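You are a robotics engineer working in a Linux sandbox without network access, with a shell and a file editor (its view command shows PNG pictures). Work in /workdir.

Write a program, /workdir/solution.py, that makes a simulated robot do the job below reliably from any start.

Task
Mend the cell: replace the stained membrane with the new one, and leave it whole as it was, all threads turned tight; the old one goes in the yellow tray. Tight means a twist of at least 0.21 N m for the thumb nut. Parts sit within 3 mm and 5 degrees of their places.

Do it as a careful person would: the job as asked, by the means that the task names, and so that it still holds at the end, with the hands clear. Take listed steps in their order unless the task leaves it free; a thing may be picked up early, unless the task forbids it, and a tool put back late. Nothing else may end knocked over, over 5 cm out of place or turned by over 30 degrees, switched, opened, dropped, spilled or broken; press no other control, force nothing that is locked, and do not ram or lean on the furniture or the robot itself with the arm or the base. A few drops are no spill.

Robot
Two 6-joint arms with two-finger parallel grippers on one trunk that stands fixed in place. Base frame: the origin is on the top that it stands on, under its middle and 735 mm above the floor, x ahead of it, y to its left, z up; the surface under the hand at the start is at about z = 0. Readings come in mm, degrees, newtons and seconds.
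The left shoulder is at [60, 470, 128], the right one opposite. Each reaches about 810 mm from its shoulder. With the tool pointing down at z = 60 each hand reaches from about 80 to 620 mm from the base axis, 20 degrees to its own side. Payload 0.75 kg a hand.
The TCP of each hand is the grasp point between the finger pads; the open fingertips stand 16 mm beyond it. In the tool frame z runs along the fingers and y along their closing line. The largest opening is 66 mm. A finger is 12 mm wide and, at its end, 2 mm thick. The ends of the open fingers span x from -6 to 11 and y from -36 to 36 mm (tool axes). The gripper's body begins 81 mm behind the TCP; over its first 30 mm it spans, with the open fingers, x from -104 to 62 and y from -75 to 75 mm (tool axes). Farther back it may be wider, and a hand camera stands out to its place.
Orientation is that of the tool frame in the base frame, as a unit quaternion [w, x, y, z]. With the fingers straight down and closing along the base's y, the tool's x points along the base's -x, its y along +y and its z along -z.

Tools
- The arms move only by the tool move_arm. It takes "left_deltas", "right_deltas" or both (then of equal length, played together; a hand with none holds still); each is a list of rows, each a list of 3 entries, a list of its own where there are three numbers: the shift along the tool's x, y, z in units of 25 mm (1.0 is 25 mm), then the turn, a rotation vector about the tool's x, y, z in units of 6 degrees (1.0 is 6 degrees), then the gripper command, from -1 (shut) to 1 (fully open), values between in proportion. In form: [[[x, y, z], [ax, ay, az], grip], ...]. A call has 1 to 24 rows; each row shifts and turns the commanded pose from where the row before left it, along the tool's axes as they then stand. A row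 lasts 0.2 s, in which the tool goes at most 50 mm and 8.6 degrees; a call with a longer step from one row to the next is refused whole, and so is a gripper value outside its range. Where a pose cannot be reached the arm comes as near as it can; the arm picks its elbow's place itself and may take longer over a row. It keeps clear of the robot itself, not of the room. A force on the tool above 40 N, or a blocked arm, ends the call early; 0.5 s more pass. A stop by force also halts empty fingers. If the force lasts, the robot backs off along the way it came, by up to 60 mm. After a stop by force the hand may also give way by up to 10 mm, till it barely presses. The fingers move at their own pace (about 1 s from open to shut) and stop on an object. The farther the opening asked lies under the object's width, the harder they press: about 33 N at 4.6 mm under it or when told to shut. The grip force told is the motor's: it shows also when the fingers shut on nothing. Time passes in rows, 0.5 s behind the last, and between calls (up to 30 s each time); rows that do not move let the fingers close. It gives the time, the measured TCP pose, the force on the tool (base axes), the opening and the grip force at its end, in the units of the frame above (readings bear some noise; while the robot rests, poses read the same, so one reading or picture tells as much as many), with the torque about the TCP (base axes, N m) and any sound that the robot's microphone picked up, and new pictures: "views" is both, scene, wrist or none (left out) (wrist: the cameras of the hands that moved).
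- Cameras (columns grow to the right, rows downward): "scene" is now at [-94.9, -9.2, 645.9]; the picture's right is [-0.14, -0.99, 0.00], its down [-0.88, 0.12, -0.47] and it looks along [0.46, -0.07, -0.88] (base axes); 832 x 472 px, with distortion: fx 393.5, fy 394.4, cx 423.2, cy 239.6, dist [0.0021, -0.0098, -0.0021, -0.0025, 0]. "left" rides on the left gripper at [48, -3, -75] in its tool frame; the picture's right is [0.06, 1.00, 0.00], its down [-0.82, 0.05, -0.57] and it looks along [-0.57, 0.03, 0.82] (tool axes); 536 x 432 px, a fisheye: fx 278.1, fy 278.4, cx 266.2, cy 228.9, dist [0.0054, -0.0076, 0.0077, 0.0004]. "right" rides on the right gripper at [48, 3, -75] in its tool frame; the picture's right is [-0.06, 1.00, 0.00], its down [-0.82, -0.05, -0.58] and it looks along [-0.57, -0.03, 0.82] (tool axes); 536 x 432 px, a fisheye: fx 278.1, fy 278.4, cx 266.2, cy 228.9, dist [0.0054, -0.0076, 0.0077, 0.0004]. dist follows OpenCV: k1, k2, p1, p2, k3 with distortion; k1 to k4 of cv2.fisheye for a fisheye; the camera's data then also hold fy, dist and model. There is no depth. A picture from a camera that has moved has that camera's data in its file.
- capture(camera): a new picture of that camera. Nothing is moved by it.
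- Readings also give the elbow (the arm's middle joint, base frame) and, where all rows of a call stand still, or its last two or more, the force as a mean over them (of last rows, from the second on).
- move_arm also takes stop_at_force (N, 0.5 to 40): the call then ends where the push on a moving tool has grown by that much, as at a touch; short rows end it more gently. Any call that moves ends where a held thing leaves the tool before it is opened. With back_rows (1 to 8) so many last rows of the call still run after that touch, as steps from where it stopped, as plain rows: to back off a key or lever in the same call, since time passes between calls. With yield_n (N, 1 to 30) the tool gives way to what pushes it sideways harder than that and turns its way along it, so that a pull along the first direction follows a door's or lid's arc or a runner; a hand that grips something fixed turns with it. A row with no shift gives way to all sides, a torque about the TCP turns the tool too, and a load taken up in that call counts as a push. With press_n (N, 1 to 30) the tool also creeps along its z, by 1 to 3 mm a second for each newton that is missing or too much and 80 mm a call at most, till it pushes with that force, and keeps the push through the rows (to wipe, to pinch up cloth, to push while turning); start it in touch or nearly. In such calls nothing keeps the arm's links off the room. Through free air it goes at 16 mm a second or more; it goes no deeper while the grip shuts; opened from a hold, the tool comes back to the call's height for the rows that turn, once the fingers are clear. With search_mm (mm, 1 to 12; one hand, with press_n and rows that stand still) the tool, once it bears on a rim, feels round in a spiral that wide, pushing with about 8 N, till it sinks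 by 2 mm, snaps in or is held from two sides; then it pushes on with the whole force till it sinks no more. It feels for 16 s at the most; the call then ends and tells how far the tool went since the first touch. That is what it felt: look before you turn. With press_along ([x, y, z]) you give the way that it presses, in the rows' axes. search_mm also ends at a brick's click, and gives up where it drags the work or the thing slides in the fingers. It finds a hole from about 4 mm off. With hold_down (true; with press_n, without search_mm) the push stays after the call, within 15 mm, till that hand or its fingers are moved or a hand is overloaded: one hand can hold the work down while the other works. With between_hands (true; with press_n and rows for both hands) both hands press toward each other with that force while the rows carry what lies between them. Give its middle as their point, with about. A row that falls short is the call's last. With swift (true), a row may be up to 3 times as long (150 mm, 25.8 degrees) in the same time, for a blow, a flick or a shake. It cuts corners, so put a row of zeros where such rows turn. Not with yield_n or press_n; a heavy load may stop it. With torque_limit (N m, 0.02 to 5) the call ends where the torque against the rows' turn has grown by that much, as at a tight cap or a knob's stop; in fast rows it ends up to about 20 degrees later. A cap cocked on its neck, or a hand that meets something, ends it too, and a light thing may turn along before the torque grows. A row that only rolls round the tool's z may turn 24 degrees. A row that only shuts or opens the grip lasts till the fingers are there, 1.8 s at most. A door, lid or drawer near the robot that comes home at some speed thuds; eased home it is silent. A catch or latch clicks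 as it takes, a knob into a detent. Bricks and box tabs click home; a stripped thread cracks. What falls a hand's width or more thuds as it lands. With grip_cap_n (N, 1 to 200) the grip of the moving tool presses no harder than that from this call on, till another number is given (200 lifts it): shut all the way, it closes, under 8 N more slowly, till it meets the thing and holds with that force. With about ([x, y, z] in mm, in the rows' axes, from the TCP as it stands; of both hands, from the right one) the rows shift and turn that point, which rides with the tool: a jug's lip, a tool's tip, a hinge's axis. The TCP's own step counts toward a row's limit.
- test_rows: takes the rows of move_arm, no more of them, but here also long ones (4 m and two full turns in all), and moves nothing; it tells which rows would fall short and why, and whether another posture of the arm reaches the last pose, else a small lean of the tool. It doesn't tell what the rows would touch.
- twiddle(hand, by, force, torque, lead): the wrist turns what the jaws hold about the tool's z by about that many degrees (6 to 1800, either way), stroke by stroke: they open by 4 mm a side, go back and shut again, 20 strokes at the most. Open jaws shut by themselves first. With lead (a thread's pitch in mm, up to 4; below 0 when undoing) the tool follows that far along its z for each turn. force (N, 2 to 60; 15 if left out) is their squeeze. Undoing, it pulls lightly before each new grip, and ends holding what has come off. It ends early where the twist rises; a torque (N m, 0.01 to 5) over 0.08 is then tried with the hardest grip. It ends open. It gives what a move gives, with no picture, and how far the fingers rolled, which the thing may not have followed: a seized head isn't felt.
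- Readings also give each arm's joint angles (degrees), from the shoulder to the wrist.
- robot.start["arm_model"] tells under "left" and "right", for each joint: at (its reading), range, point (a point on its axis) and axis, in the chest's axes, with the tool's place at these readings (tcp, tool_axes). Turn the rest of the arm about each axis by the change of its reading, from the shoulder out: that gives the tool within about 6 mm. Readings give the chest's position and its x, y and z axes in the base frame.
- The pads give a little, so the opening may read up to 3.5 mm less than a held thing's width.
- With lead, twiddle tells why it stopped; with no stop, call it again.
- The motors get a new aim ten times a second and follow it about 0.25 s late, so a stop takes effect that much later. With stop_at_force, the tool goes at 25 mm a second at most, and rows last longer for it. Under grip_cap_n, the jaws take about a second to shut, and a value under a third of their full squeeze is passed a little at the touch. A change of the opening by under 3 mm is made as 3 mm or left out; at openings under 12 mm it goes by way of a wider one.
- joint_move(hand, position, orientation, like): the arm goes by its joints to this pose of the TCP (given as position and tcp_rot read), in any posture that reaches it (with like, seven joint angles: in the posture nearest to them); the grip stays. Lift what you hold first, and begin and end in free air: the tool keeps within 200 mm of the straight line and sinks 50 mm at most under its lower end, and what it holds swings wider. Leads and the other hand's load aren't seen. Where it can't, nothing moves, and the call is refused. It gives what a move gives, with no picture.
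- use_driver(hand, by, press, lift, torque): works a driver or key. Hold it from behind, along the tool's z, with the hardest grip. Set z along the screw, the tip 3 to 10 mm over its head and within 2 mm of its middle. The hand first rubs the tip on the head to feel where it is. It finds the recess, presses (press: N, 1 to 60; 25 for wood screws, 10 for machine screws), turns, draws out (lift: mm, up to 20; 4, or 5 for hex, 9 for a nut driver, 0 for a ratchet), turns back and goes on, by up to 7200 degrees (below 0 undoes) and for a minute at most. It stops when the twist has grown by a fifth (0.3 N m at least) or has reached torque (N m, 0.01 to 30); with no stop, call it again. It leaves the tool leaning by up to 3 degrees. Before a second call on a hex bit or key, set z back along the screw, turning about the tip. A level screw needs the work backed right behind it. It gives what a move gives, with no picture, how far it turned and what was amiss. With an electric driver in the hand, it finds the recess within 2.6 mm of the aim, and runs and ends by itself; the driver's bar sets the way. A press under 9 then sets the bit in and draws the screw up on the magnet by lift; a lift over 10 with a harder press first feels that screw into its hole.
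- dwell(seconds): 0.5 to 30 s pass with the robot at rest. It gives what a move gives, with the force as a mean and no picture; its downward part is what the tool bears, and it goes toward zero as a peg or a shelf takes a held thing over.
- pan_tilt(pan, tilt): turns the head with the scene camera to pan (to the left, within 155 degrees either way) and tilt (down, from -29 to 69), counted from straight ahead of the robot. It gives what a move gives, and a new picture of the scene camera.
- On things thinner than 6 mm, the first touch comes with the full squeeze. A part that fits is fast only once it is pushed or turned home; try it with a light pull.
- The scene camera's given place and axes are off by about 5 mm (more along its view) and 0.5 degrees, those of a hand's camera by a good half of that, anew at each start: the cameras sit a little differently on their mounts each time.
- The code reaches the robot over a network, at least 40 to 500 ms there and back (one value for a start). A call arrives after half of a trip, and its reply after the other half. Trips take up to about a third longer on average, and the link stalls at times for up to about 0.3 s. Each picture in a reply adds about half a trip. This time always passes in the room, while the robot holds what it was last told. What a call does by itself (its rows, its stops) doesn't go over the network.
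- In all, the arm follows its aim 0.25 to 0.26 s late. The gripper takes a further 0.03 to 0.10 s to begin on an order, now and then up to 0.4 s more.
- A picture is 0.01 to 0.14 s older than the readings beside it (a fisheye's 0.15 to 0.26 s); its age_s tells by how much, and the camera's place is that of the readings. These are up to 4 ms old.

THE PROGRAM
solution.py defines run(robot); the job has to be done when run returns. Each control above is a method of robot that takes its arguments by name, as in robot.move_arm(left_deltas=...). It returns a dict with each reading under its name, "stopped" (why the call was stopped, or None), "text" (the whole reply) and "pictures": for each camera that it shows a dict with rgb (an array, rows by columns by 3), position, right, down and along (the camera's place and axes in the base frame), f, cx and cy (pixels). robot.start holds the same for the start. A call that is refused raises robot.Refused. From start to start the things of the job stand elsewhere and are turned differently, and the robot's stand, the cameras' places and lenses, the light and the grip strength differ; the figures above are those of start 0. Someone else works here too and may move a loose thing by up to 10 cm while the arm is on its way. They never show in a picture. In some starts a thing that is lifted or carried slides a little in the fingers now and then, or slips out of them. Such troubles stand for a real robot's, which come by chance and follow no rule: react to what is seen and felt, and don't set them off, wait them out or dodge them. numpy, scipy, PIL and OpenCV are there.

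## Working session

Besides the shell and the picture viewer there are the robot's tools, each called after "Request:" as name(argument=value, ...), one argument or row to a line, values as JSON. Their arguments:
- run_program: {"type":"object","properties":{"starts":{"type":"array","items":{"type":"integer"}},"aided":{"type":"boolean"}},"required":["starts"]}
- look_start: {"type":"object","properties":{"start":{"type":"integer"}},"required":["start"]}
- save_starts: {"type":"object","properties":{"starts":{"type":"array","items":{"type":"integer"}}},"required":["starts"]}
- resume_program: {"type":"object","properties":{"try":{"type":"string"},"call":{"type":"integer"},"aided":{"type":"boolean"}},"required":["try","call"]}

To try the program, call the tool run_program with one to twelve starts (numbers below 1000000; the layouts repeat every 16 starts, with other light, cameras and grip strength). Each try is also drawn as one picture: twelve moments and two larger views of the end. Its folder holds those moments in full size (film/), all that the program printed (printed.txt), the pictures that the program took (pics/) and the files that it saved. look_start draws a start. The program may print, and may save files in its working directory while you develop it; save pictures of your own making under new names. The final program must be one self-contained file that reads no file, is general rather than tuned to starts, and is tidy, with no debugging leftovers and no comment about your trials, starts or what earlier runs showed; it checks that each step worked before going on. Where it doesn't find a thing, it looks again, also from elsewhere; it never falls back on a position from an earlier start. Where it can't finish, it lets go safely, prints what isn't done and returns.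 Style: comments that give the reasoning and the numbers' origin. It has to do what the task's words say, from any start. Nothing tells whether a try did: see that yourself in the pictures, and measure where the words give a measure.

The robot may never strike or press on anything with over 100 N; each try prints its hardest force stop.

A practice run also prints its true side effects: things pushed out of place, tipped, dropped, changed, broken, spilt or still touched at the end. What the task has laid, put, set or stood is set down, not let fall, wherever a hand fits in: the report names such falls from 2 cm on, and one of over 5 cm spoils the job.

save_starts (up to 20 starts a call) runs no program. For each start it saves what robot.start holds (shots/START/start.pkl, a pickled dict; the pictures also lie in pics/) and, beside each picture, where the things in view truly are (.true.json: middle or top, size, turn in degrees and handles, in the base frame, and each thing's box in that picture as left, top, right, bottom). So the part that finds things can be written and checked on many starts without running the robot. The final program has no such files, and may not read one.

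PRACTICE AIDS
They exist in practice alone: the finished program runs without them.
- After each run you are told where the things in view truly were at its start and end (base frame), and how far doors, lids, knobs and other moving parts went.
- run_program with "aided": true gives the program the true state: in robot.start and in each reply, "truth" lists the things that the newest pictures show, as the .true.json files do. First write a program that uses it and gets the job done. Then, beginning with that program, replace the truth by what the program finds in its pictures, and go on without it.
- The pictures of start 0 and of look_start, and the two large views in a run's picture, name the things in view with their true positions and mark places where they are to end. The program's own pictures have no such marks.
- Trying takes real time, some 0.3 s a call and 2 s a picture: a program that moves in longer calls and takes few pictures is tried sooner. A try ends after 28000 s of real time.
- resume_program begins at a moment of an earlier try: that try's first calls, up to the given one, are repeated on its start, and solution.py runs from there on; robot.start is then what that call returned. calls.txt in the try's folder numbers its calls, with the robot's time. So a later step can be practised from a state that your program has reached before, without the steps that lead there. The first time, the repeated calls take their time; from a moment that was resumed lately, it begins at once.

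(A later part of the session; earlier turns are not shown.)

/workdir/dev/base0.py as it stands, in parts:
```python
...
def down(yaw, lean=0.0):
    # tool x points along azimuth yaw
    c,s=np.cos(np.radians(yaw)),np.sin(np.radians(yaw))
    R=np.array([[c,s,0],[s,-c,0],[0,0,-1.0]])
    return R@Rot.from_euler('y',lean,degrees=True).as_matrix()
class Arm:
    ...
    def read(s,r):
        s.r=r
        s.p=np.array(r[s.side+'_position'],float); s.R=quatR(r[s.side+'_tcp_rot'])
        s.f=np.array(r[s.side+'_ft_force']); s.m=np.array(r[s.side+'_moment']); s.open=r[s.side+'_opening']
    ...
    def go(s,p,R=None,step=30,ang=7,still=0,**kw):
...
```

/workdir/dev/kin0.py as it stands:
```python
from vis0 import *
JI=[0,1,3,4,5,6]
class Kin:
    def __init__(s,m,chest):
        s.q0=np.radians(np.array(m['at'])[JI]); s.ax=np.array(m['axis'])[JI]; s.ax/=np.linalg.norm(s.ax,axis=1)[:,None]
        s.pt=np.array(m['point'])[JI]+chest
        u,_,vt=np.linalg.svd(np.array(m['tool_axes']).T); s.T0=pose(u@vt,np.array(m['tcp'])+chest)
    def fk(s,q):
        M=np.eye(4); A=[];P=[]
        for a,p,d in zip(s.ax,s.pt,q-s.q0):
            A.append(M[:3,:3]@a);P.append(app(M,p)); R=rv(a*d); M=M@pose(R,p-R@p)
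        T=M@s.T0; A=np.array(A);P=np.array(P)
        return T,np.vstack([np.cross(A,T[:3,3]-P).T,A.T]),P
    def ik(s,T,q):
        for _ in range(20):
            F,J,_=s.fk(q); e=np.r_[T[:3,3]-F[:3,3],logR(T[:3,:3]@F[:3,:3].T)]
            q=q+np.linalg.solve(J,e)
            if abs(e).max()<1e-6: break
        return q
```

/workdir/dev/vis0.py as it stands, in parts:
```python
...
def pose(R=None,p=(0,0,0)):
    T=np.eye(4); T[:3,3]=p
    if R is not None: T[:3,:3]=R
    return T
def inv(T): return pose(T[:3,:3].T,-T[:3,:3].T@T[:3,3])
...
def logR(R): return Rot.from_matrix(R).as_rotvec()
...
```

View /workdir/pics/m.png

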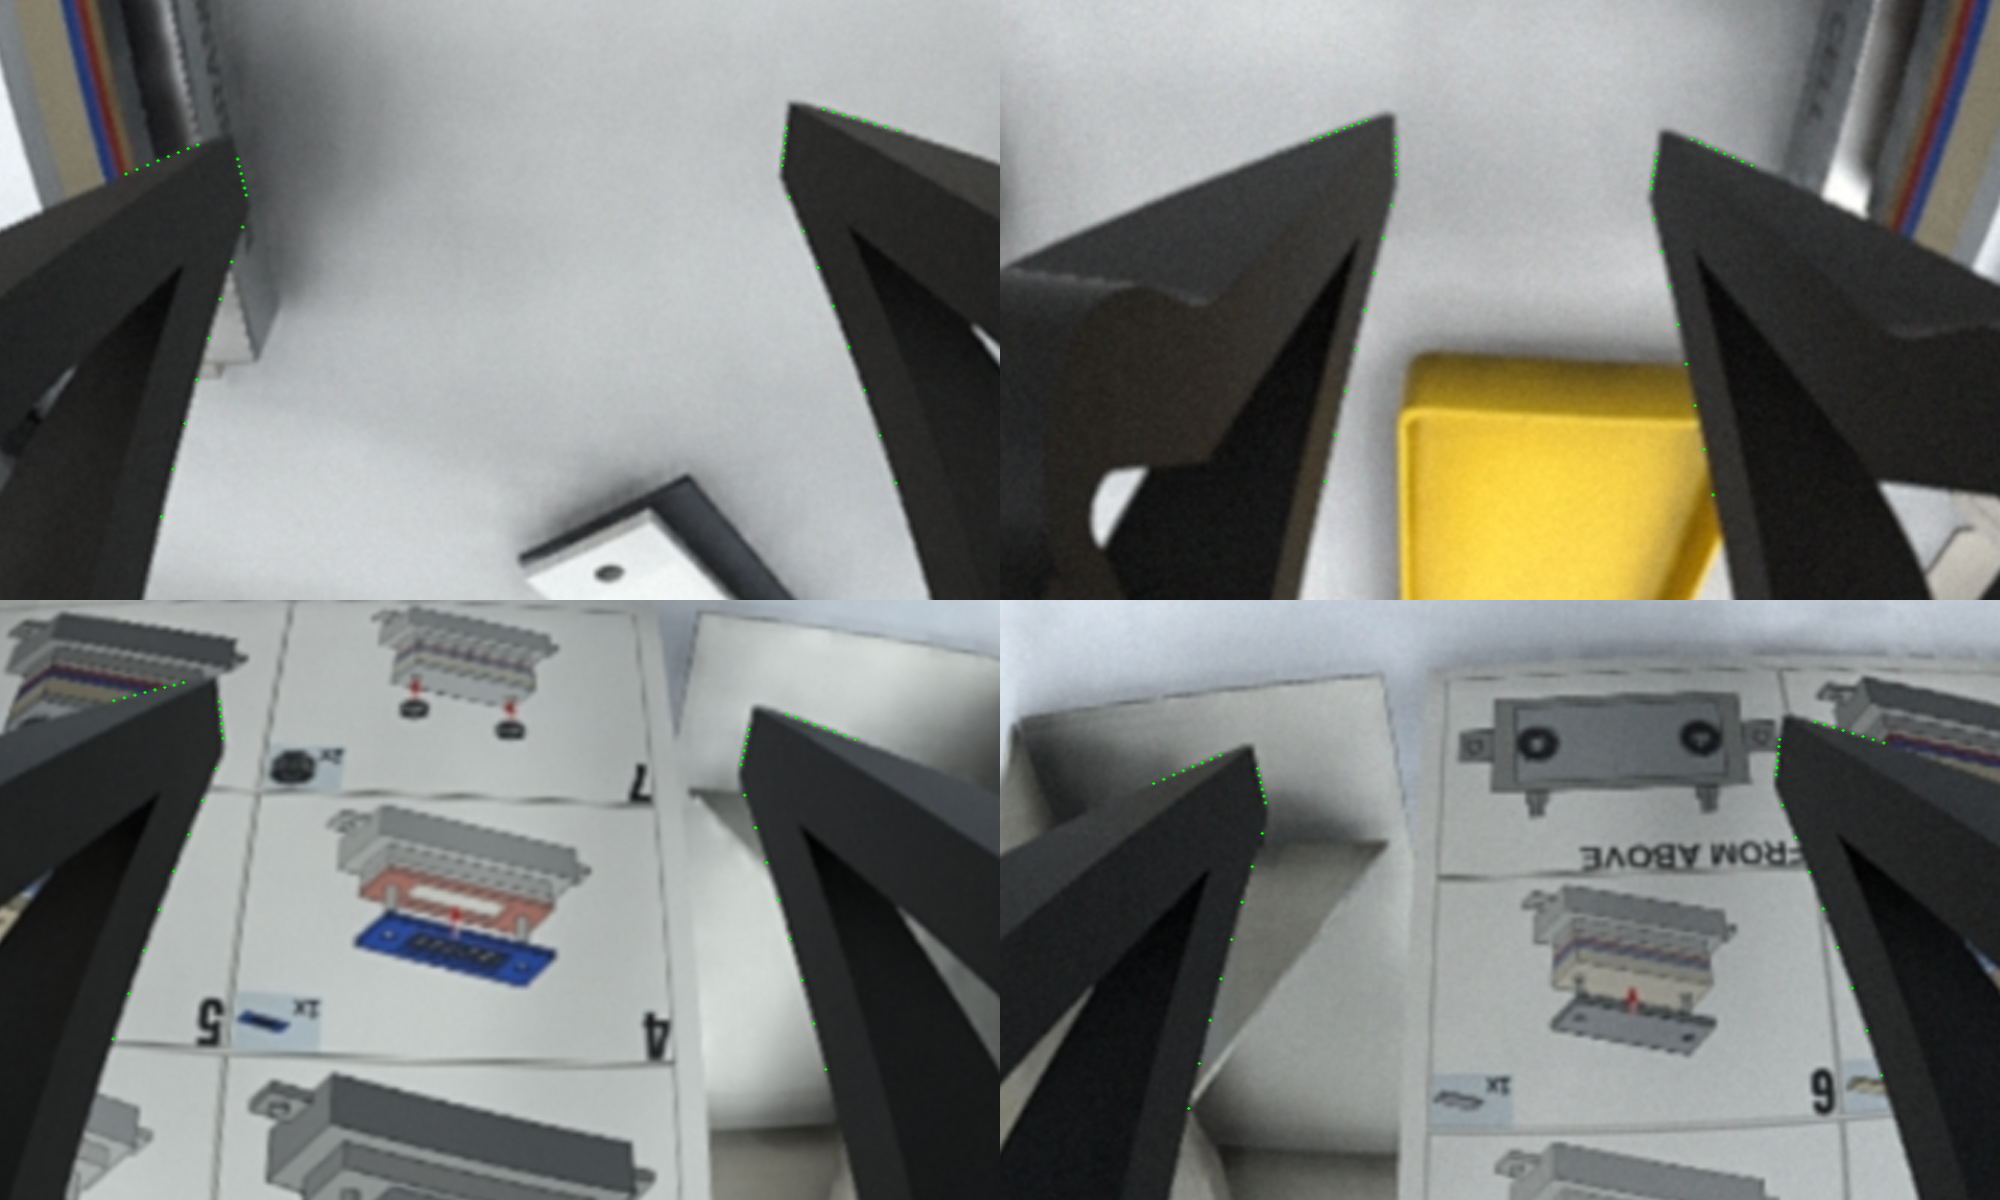

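```bash
cd /workdir; cat dev/vis0.py > solution.py; grep -v "^from vis0" dev/kin0.py >> solution.py; cat dev/base0.py >> solution.py; cat >> solution.py <<'EOF'
def run(robot):
    Arm.show=lambda s,tag='':None
    cell=None
    for t in robot.start['truth']:
        if t['name']=='clamp plate': cell=np.array(t['centre'])*[1,1,0]
    side='right' if cell[1]<0 else 'left'; sg=-1 if side=='right' else 1
    A=Arm(robot,side); B=Arm(robot,'left' if side=='right' else 'right')
    K=Kin(robot.start['arm_model'][side],np.array(robot.start['chest position']))
    B.go([200,-sg*330,270])
    D=down(sg*90); c=cell+[0,0,160]
    A.go(c,D)
    def qq(): return K.ik(pose(A.R,A.p),np.radians(np.array(A.r[side+'_joint angles'])[JI]))
    def play(Ts):
        rows=[];T=pose(A.cR,A.cp)
        for N in Ts:
            d=inv(T)@N; rows.append([list(d[:3,3]/25),list(np.degrees(logR(d[:3,:3]))/6),1]); T=N
        A.read(robot.move_arm(**{side+'_deltas':rows})); A.cp,A.cR=T[:3,3],T[:3,:3]
    qc=K.ik(pose(D,c),qq())
    band=np.radians([.4,.9,.9,.4,.4,.5])
    pats={'none':[0,0,0],'fast8':[1.6,-1.4,1.2,-1.,.8,-.6,.4,-.2,0],'fast12':[2,-1.8,1.6,-1.45,1.3,-1.2,1.1,-1.,.9,-.8,.6,-.3,0],
      'slow':[1.5,1.5,-1.3,-1.3,1.15,1.15,-1,-1,.85,.85,-.7,-.7,.5,0],'big':[3,-2.7,2.4,-2.1,1.8,-1.6,1.4,-1.2,1,-.8,.6,-.3,0]}
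    for name,pat in pats.items():
        E=[]
        for d in ([20,0,0],[-20,0,0],[0,20,0],[0,-20,0],[0,0,20],[0,0,-20]):
            A.go(c+d,D); A.go(c,D,step=10)
            play([K.fk(qc+a*band)[0] for a in pat])
            E.append(np.r_[A.p-c,np.degrees(qq()-qc),A.f])
        E=np.array(E); print(name,'mean',E.mean(0),'\n   sd',E.std(0))
    p=A.p.copy()
    for k in range(4):
        A.read(robot.dwell(seconds=2)); print('dwell',A.p-c)
    # slow ramps of one joint
    for j in (0,1,2,4):
        play([K.fk(qc+a*band)[0] for a in pats['fast12']]); o=[]; q0=qq()
        for a in list(np.arange(1,9))+list(np.arange(7,-9,-1)):
            q=qc.copy(); q[j]+=a*band[j]/4; play([K.fk(q)[0]]); o.append(np.degrees(qq()-q0)[j])
        print('joint',j,'step',np.degrees(band[j])/4,np.array(o))
EOF
```

```text
(no output)
```

Request:
run_program(
  starts=[0],
  aided=true,
)

```text
start 0: the program crashed; ended at 60 s after 41 calls; force stops 0; side effects: none; picture: runs/004_start0/film.png
truly, at the start (base frame, mm): new membrane middle [153.0, 152.0, 21.0], turned -56.0 degrees; seal frame middle [310.0, -65.0, 51.0], turned -90.0 degrees; feed spacer middle [310.0, -65.0, 57.0], turned -90.0 degrees; cover block middle [310.0, -65.0, 69.0], turned -90.0 degrees; clamp plate middle [310.0, -65.0, 81.0], turned -90.0 degrees; thumb nut middle [310.0, -13.0, 93.0], turned -90.0 degrees; thumb nut middle [310.0, -117.0, 93.0], turned -90.0 degrees; stained membrane middle [310.0, -65.0, 45.0], turned -90.0 degrees; yellow tray inside top [230.0, -300.0, 4.0], turned -90.0 degrees; cell leaflet middle [488.0, -63.0, 133.0], turned -89.0 degrees; tray middle [230.0, -300.0, 14.0], turned -90.0 degrees; membrane rest middle [153.0, 152.0, 9.0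], turned -56.0 degrees; model leaflet middle [620.0, -391.0, 133.0], turned 0.0 degrees; oxygen stem middle [382.0, -600.0, 53.0], turned 90.0 degrees; oxygen stem middle [318.0, -600.0, 53.0], turned 90.0 degrees; oxygen stem middle [445.0, -600.0, 53.0], turned 90.0 degrees
truly, at the end (base frame, mm): new membrane middle [153.0, 152.0, 21.0], turned -56.0 degrees; seal frame middle [310.0, -65.0, 51.0], turned -90.0 degrees; feed spacer middle [310.0, -65.0, 57.0], turned -90.0 degrees; cover block middle [310.0, -65.0, 69.0], turned -90.0 degrees; clamp plate middle [310.0, -65.0, 81.0], turned -90.0 degrees; thumb nut middle [310.0, -13.0, 93.0], turned -90.0 degrees; thumb nut middle [310.0, -117.0, 93.0], turned -90.0 degrees; stained membrane middle [310.0, -65.0, 45.0], turned -90.0 degrees; yellow tray inside top [230.0, -300.0, 4.0], turned -90.0 degrees; cell leaflet middle [488.0, -63.0, 133.0], turned -89.0 degrees; tray middle [230.0, -300.0, 14.0], turned -90.0 degrees; desiccant pot middle [300.0, 470.0, 10.0], turned 175.0 degrees; membrane rest middle [153.0, 152.0, 9.0], turned -56.0 degrees; powder tin middle [300.0, 590.0, 10.0], turned -170.0 degrees; brown sample box right front ear middle [456.0, 414.0, 2.0], turned to -0.0 degrees (shut 90.0, open 0.0); brown sample box inner wall middle [403.0, 520.0, 2.0], turned to 0.0 degrees (shut 90.0, open 0.0)
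truly, parts that move: brown sample box right front ear turns from 90 (shut) to 0 (open) degrees: -0 at the start, -0 to -0 on the way, -0 at the end; brown sample box inner wall turns from 90 (shut) to 0 (open) degrees: 0 at the start, 0 to 0 on the way, 0 at the end
none mean [ 2.03 -0.25 -2.37 -0.1   0.51 -0.36 -0.31  0.21 -0.2  -0.07 -0.65 -0.48] 
   sd [1.33 1.56 4.63 0.18 0.59 0.44 0.03 0.19 0.27 5.76 9.78 3.07]
fast8 mean [-0.27  0.05 -5.82  0.2   0.59  0.18 -0.4  -0.08  0.32  0.28  0.83 -1.37] 
   sd [0.73 0.51 0.47 0.08 0.07 0.12 0.07 0.17 0.13 2.23 3.33 1.68]
Traceback (most recent call last):
  File "solution.py", line 235, in run
    play([K.fk(qc+a*band)[0] for a in pat])
    ~~~~^^^^^^^^^^^^^^^^^^^^^^^^^^^^^^^^^^^
  File "solution.py", line 226, in play
    A.read(robot.move_arm(**{side+'_deltas':rows})); A.cp,A.cR=T[:3,3],T[:3,:3]
           ~~~~~~~~~~~~~~^^^^^^^^^^^^^^^^^^^^^^^^^
Refused: row 2 steps farther than a row can; nothing moved
```

```bash
cd /workdir; sed -i 's/band=np.radians(\[.4,.9,.9,.4,.4,.5\])/band=np.radians([.4,.9,-.9,.4,.4,.5])/' solution.py
```

```text
(no output)
```

Request:
run_program(
  starts=[0],
  aided=true,
)

```text
start 0: the program ran to its end; ended at 284 s after 196 calls; force stops 0; side effects: none; picture: runs/005_start0/film.png
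truly, at the start (base frame, mm): new membrane middle [153.0, 152.0, 21.0], turned -56.0 degrees; seal frame middle [310.0, -65.0, 51.0], turned -90.0 degrees; feed spacer middle [310.0, -65.0, 57.0], turned -90.0 degrees; cover block middle [310.0, -65.0, 69.0], turned -90.0 degrees; clamp plate middle [310.0, -65.0, 81.0], turned -90.0 degrees; thumb nut middle [310.0, -13.0, 93.0], turned -90.0 degrees; thumb nut middle [310.0, -117.0, 93.0], turned -90.0 degrees; stained membrane middle [310.0, -65.0, 45.0], turned -90.0 degrees; yellow tray inside top [230.0, -300.0, 4.0], turned -90.0 degrees; cell leaflet middle [488.0, -63.0, 133.0], turned -89.0 degrees; tray middle [230.0, -300.0, 14.0], turned -90.0 degrees; membrane rest middle [153.0, 152.0, 9.0], turned -56.0 degrees; model leaflet middle [620.0, -391.0, 133.0], turned 0.0 degrees; oxygen stem middle [382.0, -600.0, 53.0], turned 90.0 degrees; oxygen stem middle [318.0, -600.0, 53.0], turned 90.0 degrees; oxygen stem middle [445.0, -600.0, 53.0], turned 90.0 degrees
truly, at the end (base frame, mm): new membrane middle [153.0, 152.0, 21.0], turned -56.0 degrees; seal frame middle [310.0, -65.0, 51.0], turned -90.0 degrees; feed spacer middle [310.0, -65.0, 57.0], turned -90.0 degrees; cover block middle [310.0, -65.0, 69.0], turned -90.0 degrees; clamp plate middle [310.0, -65.0, 81.0], turned -90.0 degrees; thumb nut middle [310.0, -13.0, 93.0], turned -90.0 degrees; thumb nut middle [310.0, -117.0, 93.0], turned -90.0 degrees; stained membrane middle [310.0, -65.0, 45.0], turned -90.0 degrees; yellow tray inside top [230.0, -300.0, 4.0], turned -90.0 degrees; cell leaflet middle [488.0, -63.0, 133.0], turned -89.0 degrees; tray middle [230.0, -300.0, 14.0], turned -90.0 degrees; desiccant pot middle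 [300.0, 470.0, 10.0], turned 175.0 degrees; membrane rest middle [153.0, 152.0, 9.0], turned -56.0 degrees; powder tin middle [300.0, 590.0, 10.0], turned -170.0 degrees; brown sample box right front ear middle [456.0, 414.0, 2.0], turned to -0.0 degrees (shut 90.0, open 0.0); brown sample box inner wall middle [403.0, 520.0, 2.0], turned to 0.0 degrees (shut 90.0, open 0.0)
truly, parts that move: brown sample box right front ear turns from 90 (shut) to 0 (open) degrees: -0 at the start, -0 to -0 on the way, -0 at the end; brown sample box inner wall turns from 90 (shut) to 0 (open) degrees: 0 at the start, 0 to 0 on the way, 0 at the end
none mean [ 1.73 -0.33 -2.25 -0.03  0.38 -0.18 -0.41  0.07  0.01 -0.02 -0.58 -0.58] 
   sd [1.14 1.59 4.51 0.16 0.61 0.4  0.03 0.11 0.26 6.02 9.9  3.48]
fast8 mean [ 0.37 -0.33 -6.32  0.14  0.67  0.14 -0.48 -0.03  0.23  1.98  4.05 -0.47] 
   sd [0.5  1.   0.64 0.06 0.1  0.23 0.06 0.12 0.09 2.74 4.28 1.44]
fast12 mean [ 0.98 -2.63 -5.07 -0.07  0.26  0.56 -0.47 -0.08 -0.08 -0.2  -0.45 -1.25] 
   sd [0.34 0.48 0.67 0.05 0.06 0.17 0.09 0.11 0.13 1.49 2.07 1.15]
slow mean [ 0.63 -2.2  -4.3   0.03  0.25  0.43 -0.57  0.    0.07 -1.92 -3.4  -2.15] 
   sd [0.55 0.42 0.81 0.04 0.16 0.19 0.07 0.14 0.09 2.47 2.94 1.47]
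big mean [ 0.02 -2.33 -3.33  0.05  0.02  0.61 -0.48 -0.1   0.07 -2.37 -3.68 -1.85] 
   sd [0.62 0.55 0.41 0.08 0.13 0.15 0.08 0.11 0.14 2.25 3.19 1.34]
dwell [-0.9 -2.2 -2.4]
dwell [-0.8 -2.  -2.3]
dwell [-0.7 -2.  -2.2]
dwell [-0.6 -2.  -2.2]
joint 0 step 0.1 [ 0.01  0.01  0.02  0.07  0.1   0.34  0.35  0.5   0.52  0.51  0.51  0.51  0.47  0.46  0.4   0.28  0.14  0.03 -0.07 -0.13 -0.21 -0.46 -0.48 -0.58]
joint 1 step 0.225 [-0.01  0.02  0.03  0.39  0.36  0.51  0.89  1.25  1.29  1.25  1.31  1.23  1.18  1.18  1.15  0.7   0.45  0.42 -0.05 -0.23 -0.51 -0.6  -0.94 -1.01]
joint 2 step -0.225 [-0.38 -0.38 -0.4  -0.88 -0.9  -0.88 -1.25 -1.57 -1.5  -1.55 -1.44 -1.26 -1.02 -0.95 -0.83 -0.23 -0.14  0.05  0.32  0.53  0.86  0.73  1.32  1.32]
joint 4 step 0.1 [-0.04  0.03  0.07  0.08  0.15  0.17  0.18  0.31  0.26  0.54  0.57  0.4   0.43  0.45  0.34 -0.04 -0.04 -0.01 -0.02 -0.3  -0.28 -0.87 -0.9  -0.91]
```

```bash
cd /workdir; mkdir -p src; cat > src/10_geom.py <<'EOF'
# ---------------------------------------------------------------- geometry

def pose(R=None, p=(0, 0, 0)):
    T = np.eye(4)
    T[:3, 3] = p
    if R is not None:
        T[:3, :3] = R
    return T


def shift(x=0.0, y=0.0, z=0.0):
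    return pose(None, (x, y, z))


def inv(T):
    return pose(T[:3, :3].T, -T[:3, :3].T @ T[:3, 3])


def app(T, P):
    return np.asarray(P, float) @ T[:3, :3].T + T[:3, 3]


def rot(v):
    return Rotation.from_rotvec(v).as_matrix()


def rotvec(R):
    return Rotation.from_matrix(R[:3, :3]).as_rotvec()


def turn(axis, degrees):
    return pose(rot(np.eye(3)['xyz'.index(axis)] * np.radians(degrees)))


def flat(x, y, z, yaw):
    """A level pose."""
    return shift(x, y, z) @ turn('z', yaw)


def yaw_of(T):
    return np.degrees(np.arctan2(T[1, 0], T[0, 0]))


def tilt_of(T):
    return np.degrees(np.arccos(np.clip(T[2, 2], -1, 1)))


def wrap(angle, period=360):
    return (angle + period / 2) % period - period / 2


def nudge(T, x):
    """T after a small shift x[:3] and turn x[3:] in its own axes."""
    return T @ pose(rot(x[3:]), x[:3])


def gap(A, B):
    """The nudge that takes A to B."""
    D = inv(A) @ B
    return np.r_[D[:3, 3], rotvec(D)]


def spread(xy, z, tilt, yaw):
    """Standard deviations of a pose, from mm and degrees."""
    return np.r_[xy, xy, z, np.radians([tilt, tilt, yaw])]


def orthonormal(R):
    u, _, vt = np.linalg.svd(np.asarray(R, float))
    return u @ vt


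DOWN = turn('x', 180)  # takes a level frame to a tool that points down


EOF
cat > src/20_vision.py <<'EOF'
# ---------------------------------------------------------------- pictures

class View:
    """A picture with its lens model; T is the camera's pose as read."""

    def __init__(self, pic):
        self.rgb = np.asarray(pic['rgb'])
        self.h, self.w = self.rgb.shape[:2]
        self.T = pose(orthonormal(np.array([pic['right'], pic['down'], pic['along']]).T), pic['position'])
        self.f = np.array([pic['f'], pic.get('fy', pic['f'])])
        self.c = np.array([pic['cx'], pic['cy']])
        self.k = np.r_[pic.get('dist', []), np.zeros(5)]
        self.fisheye = pic.get('model') == 'fisheye'
        self.img = cv2.GaussianBlur(self.rgb.astype(np.float32), (0, 0), 0.7)
        self.blind = np.zeros((self.h, self.w), bool)  # pixels that hide the things looked for
        self.maps = {}

    def _stretch(self, angle):
        k, a = self.k, angle * angle
        return 1 + a * (k[0] + a * (k[1] + a * (k[2] + a * k[3])))

    def px(self, P):
        """Pixels of points in the camera's frame."""
        P, k = np.asarray(P, float), self.k
        if self.fisheye:
            r = np.hypot(P[..., 0], P[..., 1]) + 1e-9
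            angle = np.arctan2(r, P[..., 2])
            return P[..., :2] * (angle * self._stretch(angle) / r)[..., None] * self.f + self.c
        depth = np.maximum(P[..., 2], 1e-3)
        x, y = np.clip(P[..., 0] / depth, -2, 2), np.clip(P[..., 1] / depth, -2, 2)
        r2 = x * x + y * y
        g = 1 + r2 * (k[0] + r2 * (k[1] + r2 * k[4]))
        return np.stack([x * g + 2 * k[2] * x * y + k[3] * (r2 + 2 * x * x),
                         y * g + k[2] * (r2 + 2 * y * y) + 2 * k[3] * x * y], -1) * self.f + self.c

    def ray(self, uv):
        """Directions of pixels in the camera's frame."""
        m = (np.asarray(uv, float) - self.c) / self.f
        if self.fisheye:
            r = np.hypot(m[..., 0], m[..., 1]) + 1e-9
            angle = r
            for _ in range(5):
                angle = r / self._stretch(angle)
            return np.concatenate([m * (np.sin(angle) / r)[..., None], np.cos(angle)[..., None]], -1)
        d = np.concatenate([m, np.ones_like(m[..., :1])], -1)
        for _ in range(5):
            d[..., :2] += m - (self.px(d) - self.c) / self.f
        return d

    def sample(self, uv):
        """Colours at subpixel places."""
        m = uv.reshape(len(uv), -1, 2).astype(np.float32)
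        out = cv2.remap(self.img, m[..., 0], m[..., 1], cv2.INTER_LINEAR, borderMode=cv2.BORDER_REPLICATE)
        return out.reshape(uv.shape[:-1] + (3,))

    def clear(self, uv):
        """Which places are inside the picture and not hidden; also their row and column."""
        col = np.clip(np.rint(uv[..., 0]), 0, self.w - 1).astype(int)
        row = np.clip(np.rint(uv[..., 1]), 0, self.h - 1).astype(int)
        inside = (col > 1) & (col < self.w - 2) & (row > 1) & (row < self.h - 2)
        return inside & ~self.blind[row, col], row, col

    def cover(self, P, margin=3):
        """Mask of the outline P (camera frame), grown by margin pixels."""
        t = np.linspace(0, 1, 10, endpoint=False)[:, None, None]
        outline = (P + t * (np.roll(P, -1, 0) - P)).transpose(1, 0, 2).reshape(-1, 3)
        mask = np.zeros((self.h, self.w), np.uint8)
        points = np.rint(self.px(outline)).astype(np.int32)
        cv2.fillPoly(mask, [points], 1)
        cv2.polylines(mask, [points], True, 1, 2 * margin + 1)
        return mask > 0

    def edge_maps(self, slack):
        """For 12 directions: how well each pixel lies within slack pixels of such an edge."""
        if slack not in self.maps:
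            g = np.log(self.img + 25)
            gx, gy = cv2.Sobel(g, cv2.CV_32F, 1, 0) / 8, cv2.Sobel(g, cv2.CV_32F, 0, 1) / 8
            xx, xy, yy = (cv2.GaussianBlur((a * b).mean(2), (0, 0), 0.8) for a, b in ((gx, gx), (gx, gy), (gy, gy)))
            energy, angle = np.hypot(xx - yy, 2 * xy), 0.5 * np.arctan2(2 * xy, xx - yy)
            # Saturates at 2 % a pixel, so that a faint white edge counts like a black one.
            strength = energy / (energy + 0.02 ** 2)
            disc = cv2.getStructuringElement(cv2.MORPH_ELLIPSE, (2 * slack + 1,) * 2)
            maps = []
            for b in range(12):
                c = np.cos(angle - np.float32(b * np.pi / 12))
                for _ in range(4):
                    c *= c
                maps.append(cv2.GaussianBlur(cv2.dilate(strength * c, disc), (0, 0), 0.6 * slack + 0.3))
            self.maps[slack] = np.array(maps)
        return self.maps[slack]


class Shape:
    """Points along a thing's edges, and the boxes and upright cylinders that hide them."""

    def __init__(self):
        self.P, self.D = np.zeros((0, 3)), np.zeros((0, 3))
        self.boxes, self.cylinders = [], []

    def _add(self, P, D):
        self.P, self.D = np.vstack([self.P, P]), np.vstack([self.D, np.broadcast_to(D, P.shape)])

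    def line(self, a, b, step=6.0):
        a, b = np.array(a, float), np.array(b, float)
        length = np.linalg.norm(b - a)
        n = max(1, int(length / step))
        self._add(a + (np.arange(n)[:, None] + 0.5) / n * (b - a), (b - a) / length)

    def ring(self, u, radius, z, n=14):
        a = np.arange(n) * 2 * np.pi / n
        self._add(np.stack([u + radius * np.cos(a), radius * np.sin(a), z + 0 * a], 1),
                  np.stack([-np.sin(a), np.cos(a), 0 * a], 1))

    def rectangle(self, length, width, z, u=0.0, step=6.0):
        corners = corners_of(length, width, z) + [u, 0, 0]
        for i in range(4):
            self.line(corners[i - 1], corners[i], step)

    def box(self, length, width, z0, z1, u=0.0):
        self.boxes.append(np.array([[u - length / 2, -width / 2, z0], [u + length / 2, width / 2, z1]]))

    def cylinder(self, u, radius, z0, z1):
        self.cylinders.append((np.array([u, 0.0]), radius, z0, z1))

    def visible(self, C):
        """Edge points and their directions that a camera sees; C is the thing's pose in its frame."""
        eye, P, D = inv(C)[:3, 3], [self.P], [self.D]
        for centre, radius, z0, z1 in self.cylinders:  # their flanks depend on the viewpoint
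            e = eye[:2] - centre
            if np.hypot(*e) > 2 * radius:
                z = np.arange(z0 + 2, z1 - 1, 4.0)
                for a in np.arctan2(e[1], e[0]) + np.array([-1, 1]) * np.arccos(radius / np.hypot(*e)):
                    P.append(np.c_[np.tile(centre + radius * np.array([np.cos(a), np.sin(a)]), (len(z), 1)), z])
                    D.append(np.tile([0, 0, 1.0], (len(z), 1)))
        P, D = np.vstack(P), np.vstack(D)
        d = eye - P
        d[np.abs(d) < 1e-9] = 1e-9
        hidden = np.zeros(len(P), bool)
        skin = 0.05  # a solid does not hide its own surface
        for low, high in self.boxes:
            a, b = (low + skin - P) / d, (high - skin - P) / d
            hidden |= np.maximum(np.minimum(a, b).max(1), 0) < np.minimum(np.maximum(a, b).min(1), 1)
        for centre, radius, z0, z1 in self.cylinders:
            a, b = (z0 + skin - P[:, 2]) / d[:, 2], (z1 - skin - P[:, 2]) / d[:, 2]
            t0, t1 = np.maximum(np.minimum(a, b), 0), np.minimum(np.maximum(a, b), 1)
            t = np.clip(((centre - P[:, :2]) * d[:, :2]).sum(1) / (d[:, :2] ** 2).sum(1), t0, np.maximum(t0, t1))
            hidden |= (t0 < t1) & (np.linalg.norm(P[:, :2] + t[:, None] * d[:, :2] - centre, axis=1) < radius - skin)
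        return P[~hidden], D[~hidden]


def corners_of(length, width, z):
    return np.array([[a * length / 2, b * width / 2, z] for a, b in ((1, 1), (-1, 1), (-1, -1), (1, -1))])


def search(view, shape, C, cov, n=3000):
    """Of poses drawn about C, the one whose edges lie best on the picture's; ever finer."""
    rng = np.random.default_rng(0)
    root = np.linalg.cholesky(cov)
    best = [C]
    for slack, scale in ((4, 1.2), (2, 0.3), (1, 0.1)):
        maps, found = view.edge_maps(slack), []
        for B in best:
            P, D = shape.visible(B)
            x = rng.normal(size=(n // len(best), 6)) @ root.T * scale
            x[0] = 0
            Rs, ts = B[:3, :3] @ rot(x[:, 3:]), app(B, x[:, :3])
            ok, row, col = view.clear(view.px(P @ Rs.transpose(0, 2, 1) + ts[:, None]))
            t = view.px(app(B, P + D)) - view.px(app(B, P))
            bins = np.rint(np.arctan2(t[:, 1], t[:, 0]) / np.pi * 12 + 6).astype(int) % 12
            score = np.where(ok, maps[bins, row, col], 0.3).mean(1)
            found += [(score[k], pose(Rs[k], ts[k])) for k in np.argsort(-score)[:6]]
        best = [T for _, T in sorted(found, key=lambda f: -f[0])[:6]]
    return best[0]


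def edge_offsets(view, shape, C, sigma):
    """For each visible edge point: its normal, the offset along it to the likeliest edge, a weight."""
    P, D = shape.visible(C)
    uv = view.px(app(C, P))
    t = view.px(app(C, P + D)) - uv
    length = np.linalg.norm(t, axis=1)
    ok = view.clear(uv)[0] & (length > 0.15)
    P, uv, t = P[ok], uv[ok], t[ok] / length[ok, None]
    normal = np.stack([-t[:, 1], t[:, 0]], 1)
    if not len(P):
        return P, normal, np.zeros(0), np.zeros(0)
    reach = np.ceil(2.5 * sigma + 2)
    s = np.arange(-reach, reach + 0.1, 0.5)
    across = uv[:, None] + s[:, None] * normal[:, None]
    profile = view.sample(across[:, :, None] + np.arange(-2, 3)[:, None] * t[:, None, None]).mean(2)
    g = np.linalg.norm(profile[:, 2:] - profile[:, :-2], axis=2) / np.sqrt(3) * view.clear(across[:, 1:-1])[0]
    before, here, after = g[:, :-2], g[:, 1:-1], g[:, 2:]
    peak = (here >= before) & (here > after) & (before > 0) & (after > 0)
    offset = peak * (s[2:-2] + 0.25 * (before - after) / np.minimum(before - 2 * here + after, -1e-6))
    # Three grey levels a pixel is about where an edge rises out of the grain.
    weight = peak * here ** 2 / (here ** 2 + 3.0 ** 2) * np.exp(-0.5 * (offset / sigma) ** 2)
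    pick = np.arange(len(P)), weight.argmax(1)
    return P, normal, offset[pick], weight[pick]


Fit = namedtuple('Fit', 'C cov quality count')


def fit(view, shape, C0, cov, wide=True):
    """The pose that lays the shape's edges on the picture's, given the prior C0, cov."""
    C = search(view, shape, C0, cov) if wide else C0
    prior = np.linalg.inv(cov)
    for sigma in (3, 2, 1.5, 1, 1, 0.8, 0.8):
        P, normal, offset, weight = edge_offsets(view, shape, C, sigma)
        uv = view.px(app(C, P))
        J = np.stack([((view.px(app(nudge(C, e * 1e-4), P)) - uv) * normal).sum(1) * 1e4 for e in np.eye(6)], 1)
        info = J.T @ (J * weight[:, None]) / sigma ** 2 + prior
        C = nudge(C, np.linalg.solve(info, J.T @ (weight * offset) / sigma ** 2 - prior @ gap(C0, C)))
    return Fit(C, np.linalg.inv(info), weight.mean() if len(P) else 0.0, len(P))


EOF
cat > src/40_arm.py <<'EOF'
# ---------------------------------------------------------------- arms

JOINTS = [0, 1, 3, 4, 5, 6]  # the third of the seven listed joints is a dummy
TIP = 15.5                   # the fingertips' ends beyond the TCP
TIP_X = 3.0                  # their middle along the tool's x (they span -1 to 7)
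FRICTION = np.radians([0.4, 0.9, -0.9, 0.4, 0.4, 0.5])  # each joint sticks within this of its aim


def finger_points(opening, side):
    """Tool-frame ends of a fingertip's three outline edges (end, back, belly), as its camera sees them."""
    P = np.array([[7.14, -0.18, 15.4], [-1.11, -0.24, 15.27], [8.76, 1.96, 14.75],
                  [11.54, 7.37, 1.43], [-14.79, 3.54, -22.44]])
    P[:, 1] = side * (P[:, 1] + opening / 2)
    return P


def finger_shape(opening):
    shape = Shape()
    for side in (-1, 1):
        a, b, c, d, e = finger_points(opening, side)
        shape.line(0.85 * a + 0.15 * b, 0.15 * a + 0.85 * b, 0.9)
        shape.line(0.85 * c + 0.15 * d, d, 1.5)
        shape.line(0.95 * b + 0.05 * e, e, 4.5)
    return shape


class Chain:
    """An arm's kinematics, from the arm_model of the start."""

    def __init__(self, model, chest):
        self.q0 = np.radians(model['at'])[JOINTS]
        self.limits = np.radians(model['range'])[JOINTS]
        self.axes = np.array(model['axis'], float)[JOINTS]
        self.axes /= np.linalg.norm(self.axes, axis=1)[:, None]
        self.points = app(chest, model['point'])[JOINTS]
        self.axes = self.axes @ chest[:3, :3].T
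        self.T0 = chest @ pose(orthonormal(np.array(model['tool_axes']).T), model['tcp'])

    def forward(self, q):
        """The tool's pose, its Jacobian and the joints' places."""
        M, axes, points = np.eye(4), [], []
        for R, axis, point in zip(rot(self.axes * (q - self.q0)[:, None]), self.axes, self.points):
            axes.append(M[:3, :3] @ axis)
            points.append(app(M, point))
            M = M @ pose(R, point - R @ point)
        T, axes, points = M @ self.T0, np.array(axes), np.array(points)
        return T, np.vstack([np.cross(axes, T[:3, 3] - points).T, axes.T]), points

    def inverse(self, T, q):
        for _ in range(40):
            F, J, _ = self.forward(q)
            error = np.r_[T[:3, 3] - F[:3, 3], rotvec(T[:3, :3] @ F[:3, :3].T)]
            step = np.linalg.lstsq(J, error, rcond=1e-6)[0]
            q = q + step * min(1, 0.4 / (np.abs(step).max() + 1e-12))
            if np.abs(step).max() < 1e-5:
                break
        return q


class Calibration:
    """A Kalman filter over what the readings leave out, and over the cell's place.

    For each arm: 6 joint zeros, the sag of shoulder and elbow, a shift of the whole arm and a
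    turn of the camera on its mount. Then the cell's x, y and yaw.
    """
    PER_ARM = 14

    def __init__(self):
        arm = np.r_[np.radians([1.5, 2.5, 2.5, 3, 3, 2, 1, 1.5]), 3, 3, 3, np.radians([0.25] * 3)]
        self.x = np.zeros(2 * self.PER_ARM + 3)
        self.cov = np.diag(np.r_[arm, arm, 8, 8, 1.5] ** 2)

    def cell(self, x=None):
        cx, cy, yaw = (self.x if x is None else x)[-3:]
        return flat(cx, cy, 0, yaw)

    def jacobian(self, predict):
        C = predict(self.x)
        return C, np.stack([gap(C, predict(self.x + e * 1e-5)) * 1e5 for e in np.eye(len(self.x))], 1)

    def update(self, J, prior, change, posterior):
        """Takes in that a pose with this Jacobian and prior covariance was found to differ by change."""
        gain = self.cov @ J.T @ np.linalg.inv(prior)
        self.x = self.x + gain @ change
        self.cov = self.cov - gain @ (prior - posterior) @ gain.T


class Arm:
    """One arm, moved in true base coordinates."""

    def __init__(self, robot, side, calibration):
        self.robot, self.side, self.cal = robot, side, calibration
        self.sign = 1 if side == 'left' else -1
        self.own = slice(0, Calibration.PER_ARM) if side == 'left' else slice(Calibration.PER_ARM, -3)
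        start = robot.start
        self.chain = Chain(start['arm_model'][side], pose(np.array(start['chest axes']).T, start['chest position']))
        self.shoulder = self.chain.points[1]
        self.read(start)
        self.command = self.reading
        self.grip = 1.0
        self.trim = np.array([0, 0, 3.0, 0, 0, 0])  # added to each aim, against the sag
        self.mount = inv(self.reading) @ View(start['pictures'][side]).T
        # The readings' error about the TCP is some millimetres only, which ties the joint zeros together.
        _, J = self.cal.jacobian(self.where)
        prior = J[:3] @ self.cal.cov @ J[:3].T
        self.cal.update(J[:3], prior, np.zeros(3), np.linalg.inv(np.linalg.inv(prior) + np.eye(3) / 6 ** 2))

    def read(self, reply):
        w, x, y, z = reply[self.side + '_tcp_rot']
        self.reply = reply
        self.reading = pose(Rotation.from_quat([x, y, z, w]).as_matrix(), reply[self.side + '_position'])
        self.q = self.chain.inverse(self.reading, np.radians(reply[self.side + '_joint angles'])[JOINTS])
        self.opening = reply[self.side + '_opening']
        self.force = np.array(reply[self.side + '_ft_force'])
        self.moment = np.array(reply[self.side + '_moment'])
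        return reply

    # ---- between readings and the true pose

    def true_pose(self, q, x):
        x = x[self.own]
        reach = np.linalg.norm((self.chain.forward(q)[2] - self.shoulder)[:, :2], axis=1)
        sag = np.array([0, x[6] * reach[4] / 500, x[7] * (reach[4] - reach[2]) / 300, 0, 0, 0])
        return shift(*x[8:11]) @ self.chain.forward(q + x[:6] + sag)[0]

    def where(self, x=None):
        return self.true_pose(self.q, self.cal.x if x is None else x)

    def camera(self, x=None):
        """The camera's pose in the tool's frame; the turn is about the fingertips, which are seen."""
        x = (self.cal.x if x is None else x)[self.own]
        return shift(z=TIP) @ pose(rot(x[11:14])) @ shift(z=-TIP) @ self.mount

    def aim(self, T):
        """The command that brings the tool to the true pose T."""
        T = pose(rot(self.trim[3:]) @ T[:3, :3], T[:3, 3] + self.trim[:3])
        goal = self.chain.inverse(T, self.q)
        q = goal
        for _ in range(3):
            q = q + goal - self.chain.inverse(self.true_pose(q, self.cal.x), goal)
        return self.chain.forward(q)[0]

    # ---- motion

    def play(self, poses, **options):
        """Commands these poses, one a row. Returns why it stopped, or None."""
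        for first in range(0, len(poses), 24):
            rows = []
            for T in poses[first:first + 24]:
                step = gap(self.command, T)
                rows.append([list(step[:3] / 25), list(np.degrees(step[3:]) / 6), self.grip])
                self.command = T
            self.read(self.robot.move_arm(**{self.side + '_deltas': rows}, **options))
            if self.reply['stopped']:
                self.command = self.reading
                return self.reply['stopped']

    @staticmethod
    def between(A, B, step):
        d = gap(A, B)
        n = int(np.ceil(max(1e-6, np.linalg.norm(d[:3]) / step, np.degrees(np.linalg.norm(d[3:])) / 7)))
        return [nudge(A, d * (k + 1) / n) for k in range(n)]

    def go(self, *stations, step=30, rest=0, **options):
        poses = [self.command]
        for T in stations:
            poses += self.between(poses[-1], self.aim(T), step)
        return self.play(poses[1:] + poses[-1:] * rest, **options)

    def wiggle(self, centre, size):
        """A dying swing of the aim, which leaves each joint in the middle of its friction."""
        q = self.chain.inverse(centre, self.q)
        swings = np.linspace(size, 0.7, 9) * (-1.0) ** np.arange(9)
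        return [self.chain.forward(q + a * FRICTION)[0] for a in np.r_[swings, -0.35, 0]]

    def settle(self, T, within=1.0, size=1.7, tries=6, step=30):
        """Goes to T and corrects until the readings agree. Returns the distance left."""
        for k in range(tries):
            goal = self.aim(T)
            self.play(self.between(self.command, goal, step) + self.wiggle(goal, size))
            now = self.where()
            error = np.r_[T[:3, 3] - now[:3, 3], rotvec(T[:3, :3] @ now[:3, :3].T)]
            left = np.linalg.norm(error[:3]) + 50 * np.linalg.norm(error[3:])  # as felt at a plate's holes
            if left < within:
                break
            self.trim += error * (1.0 if k == 0 else 0.6)
        return left

    def jaws(self, opening, **options):
        self.grip = float(np.clip(opening / 33 - 1, -1, 1))
        self.play([self.command] * 2, **options)

    # ---- sight

    def picture(self):
        view = View(self.robot.capture(camera=self.side)['pictures'][self.side])
        rows, cols = np.indices((view.h, view.w))
        view.blind = np.hypot(cols - view.c[0], rows - view.c[1]) > 285  # the fisheye's rim
        for side in (-1, 1):
            a, b, c, d, e = finger_points(self.opening, side)
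            outline = [a, c, c + 2 * (d - c), [14, side * 120, -20], [-20, side * 120, -70], b + 2.2 * (e - b), b]
            view.blind |= view.cover(app(inv(self.camera()), outline))
        return view

    def find_mount(self):
        """Places the camera by the fingertips in its picture."""
        view = View(self.robot.capture(camera=self.side)['pictures'][self.side])
        found = fit(view, finger_shape(self.opening), inv(self.mount) @ shift(), np.diag(spread(3, 3, 0.25, 0.25) ** 2))
        if found.quality > 0.7:
            self.mount = inv(found.C)
        return found.quality > 0.7

    def look(self, view, shape, T, doubt, least=0.4):
        """The true pose of a thing believed at T, or None. T may be a function of the filter's state."""
        place = T if callable(T) else lambda x: T
        C0, J = self.cal.jacobian(lambda x: inv(self.where(x) @ self.camera(x)) @ place(x))
        # What the filter's model leaves over is about 0.3 mm and 0.1 degrees.
        prior = J @ self.cal.cov @ J.T + np.diag(doubt ** 2 + spread(0.3, 0.3, 0.1, 0.1) ** 2)
        found = fit(view, shape, C0, prior, wide=np.sqrt(np.diag(prior)[:3].max()) > 1.0)
        change = gap(C0, found.C)
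        self.seen = found
        if found.quality < least or found.count < 10 or change @ np.linalg.solve(prior, change) > 40:
            return None
        self.cal.update(J, prior, change, found.cov)
        return self.where() @ self.camera() @ found.C


EOF
cat > src/00_head.py <<'EOF'
from collections import namedtuple

import cv2
import numpy as np
from scipy.spatial.transform import Rotation


EOF
cat > dev/dbg.py <<'EOF'
import pickle
np.set_printoptions(precision=2, suppress=True, linewidth=200)
def draw(view,C,shape,sc=2,img=None,col=(0,255,0)):
    im=cv2.resize(view.rgb,None,fx=sc,fy=sc,interpolation=cv2.INTER_CUBIC) if img is None else img
    P,D=shape.visible(C); U=view.px(app(C,P)); ok=view.clear(U)[0]
    for u,o in zip(U,ok): cv2.circle(im,tuple(int(round(((x+.5)*sc-.5)*16)) for x in u),14,col if o else (255,0,0),-1,cv2.LINE_AA,4)
    return im
def save(name,ims,cols=2):
    h=max(i.shape[0] for i in ims); w=max(i.shape[1] for i in ims)
    W=np.zeros((h*((len(ims)+cols-1)//cols),w*cols,3),np.uint8)
    for k,i in enumerate(ims): W[h*(k//cols):h*(k//cols)+i.shape[0],w*(k%cols):w*(k%cols)+i.shape[1]]=i
    cv2.imwrite(name,W[...,::-1])
def desc(T): return '%s yaw %.2f tilt %s'%(T[:3,3],yaw_of(T),np.degrees(T[:2,2]))
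EOF
cat src/00_head.py src/10_geom.py src/20_vision.py src/40_arm.py dev/dbg.py > solution.py; cat >> solution.py <<'EOF'
def run(robot):
    log=[]
    try: main(robot,log)
    finally: pickle.dump(log,open('log.pkl','wb'))
def main(robot,log):
    for t in robot.start['truth']:
        if t['name']=='clamp plate': cell=np.array(t['centre'])*[1,1,0]
    side='right' if cell[1]<0 else 'left'; sg=-1 if side=='right' else 1
    cal=Calibration(); cal.x[-3:]=[cell[0],cell[1],sg*90]; cal.cov[-3:,-3:]=np.eye(3)*.01
    A=Arm(robot,side,cal); B=Arm(robot,'left' if side=='right' else 'right',cal)
    B.go(flat(200,-sg*330,270,180)@DOWN)
    S=Shape(); Z=85
    S.rectangle(132,56,0); S.box(132,56,-8,0); S.rectangle(132,56,-8)
    for w,z0,z1 in((54,61,77),(52,54,61),(50,48,54),(48,42,48)): S.rectangle(132,w,z0-Z); S.box(132,w,z0-Z,z1-Z)
    for u in(-52,52): S.ring(u,13.5,17);S.ring(u,13.5,6); S.cylinder(u,13.5,6,17)
    W=cal.cell()
    def snap(tag):
        r=robot.capture(camera=side); log.append(dict(tag=tag,pic=r['pictures'][side],cam=A.where()@A.camera(),tool=A.where(),truth=r.get('truth'),opening=A.opening,cell=W))
    first=True
    for d in ([30,0,190],[20,0,135],[70,0,135],[20,sg*45,135],[20,sg*60,180],[0,0,150]):
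        A.go(W@shift(*d)@DOWN,rest=3)
        if first: print('mount',A.find_mount(),A.mount[:3,3]); first=False
        T=A.look(A.picture(),S,lambda x:cal.cell(x)@shift(z=85),np.zeros(6)); print(A.seen.quality,desc(T),np.degrees(cal.x[A.own][:8]))
    def tp(tag,r=None):
        print(tag,'t',A.reply['time_s'],desc(inv(W)@A.where()),'F',A.force,'M',A.moment,'open',A.opening,'ff',A.reply[side+'_finger_force'],'roll',np.degrees(A.q[5]).round(),A.reply['stopped'])
    def extra(r): print('   ',[l for l in r['text'].split('\n') if not l.startswith(('left_','right_','chest','head','time'))])
    for u in (52,-52):
        G=W@shift(u,0,91+TIP)@DOWN
        A.jaws(50); print(A.settle(shift(z=18)@G,1.0)); snap('over nut')
        print(A.settle(G,.8,size=1.4,step=8)); tp('at nut'); snap('at nut')
        A.jaws(0); tp('shut'); snap('shut')
        for k in range(5):
            r=A.read(robot.twiddle(hand=side,by=-720,lead=-1.0,torque=1.0)); tp('twiddle'); extra(r); snap('tw')
            print('   ',[ (t['centre'],t['yaw']) for t in log[-1]['truth'] if t['name']=='thumb nut'])
            if A.opening<31: break
        A.command=pose(A.reading[:3,:3],A.reading[:3,3]); A.grip=-1
        T=A.where(); A.go(shift(z=30)@T,step=5,rest=2); tp('lift'); snap('lift')
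        A.go(shift(z=30)@G); tp('back'); snap('held')
        P=flat(cell[0]-100,cell[1]+sg*(20+u/2),6+TIP,sg*90)@DOWN
        A.go(shift(z=110)@P,shift(z=12)@P); A.settle(shift(z=2)@P,1.0,1.3); tp('down'); A.jaws(50); snap('put'); A.go(shift(z=25)@P,rest=2); snap('put'); A.go(shift(z=120)@P)
    k=0
    for name,w,z0 in (('clamp',56,77),('cover',54,61),('spacer',52,54),('seal',50,48),('old',48,42),(None,0,42)):
        A.jaws(66)
        for d in ([70,0,125],[20,sg*50,125],[0,0,125]):
            A.go(W@shift(*d)@DOWN,rest=3); snap('stack '+str(name))
        if not name: break
        G=W@shift(-TIP_X,0,z0+.5+TIP)@DOWN
        print(name,A.settle(G,1.0,1.4,step=10)); tp('at'); A.jaws(0); tp('shut'); snap('shut '+name)
        A.go(shift(z=110-z0)@G,step=5,rest=2); tp('lift'); snap('lift '+name)
        A.go(shift(x=-50,z=110-z0)@G,rest=2); snap('side '+name)
        P=flat(*[(110,-130),(190,20),(110,20),(110,-280),(230,-300)][k],.5+TIP+4*(k==4),sg*90)@DOWN; k+=1
        A.go(shift(z=110)@P,shift(z=12)@P); A.settle(shift(z=1.5)@P,1.0,1.3); tp('down'); A.jaws(66); A.go(shift(z=25)@P,rest=2); snap('put '+name); A.go(shift(z=120)@P)
    A.go(flat(200,sg*330,270,180)@DOWN)
    r=robot.pan_tilt(pan=0,tilt=66); log.append(dict(tag='scene',pic=r['pictures']['scene']))
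EOF
```

```text
(no output)
```

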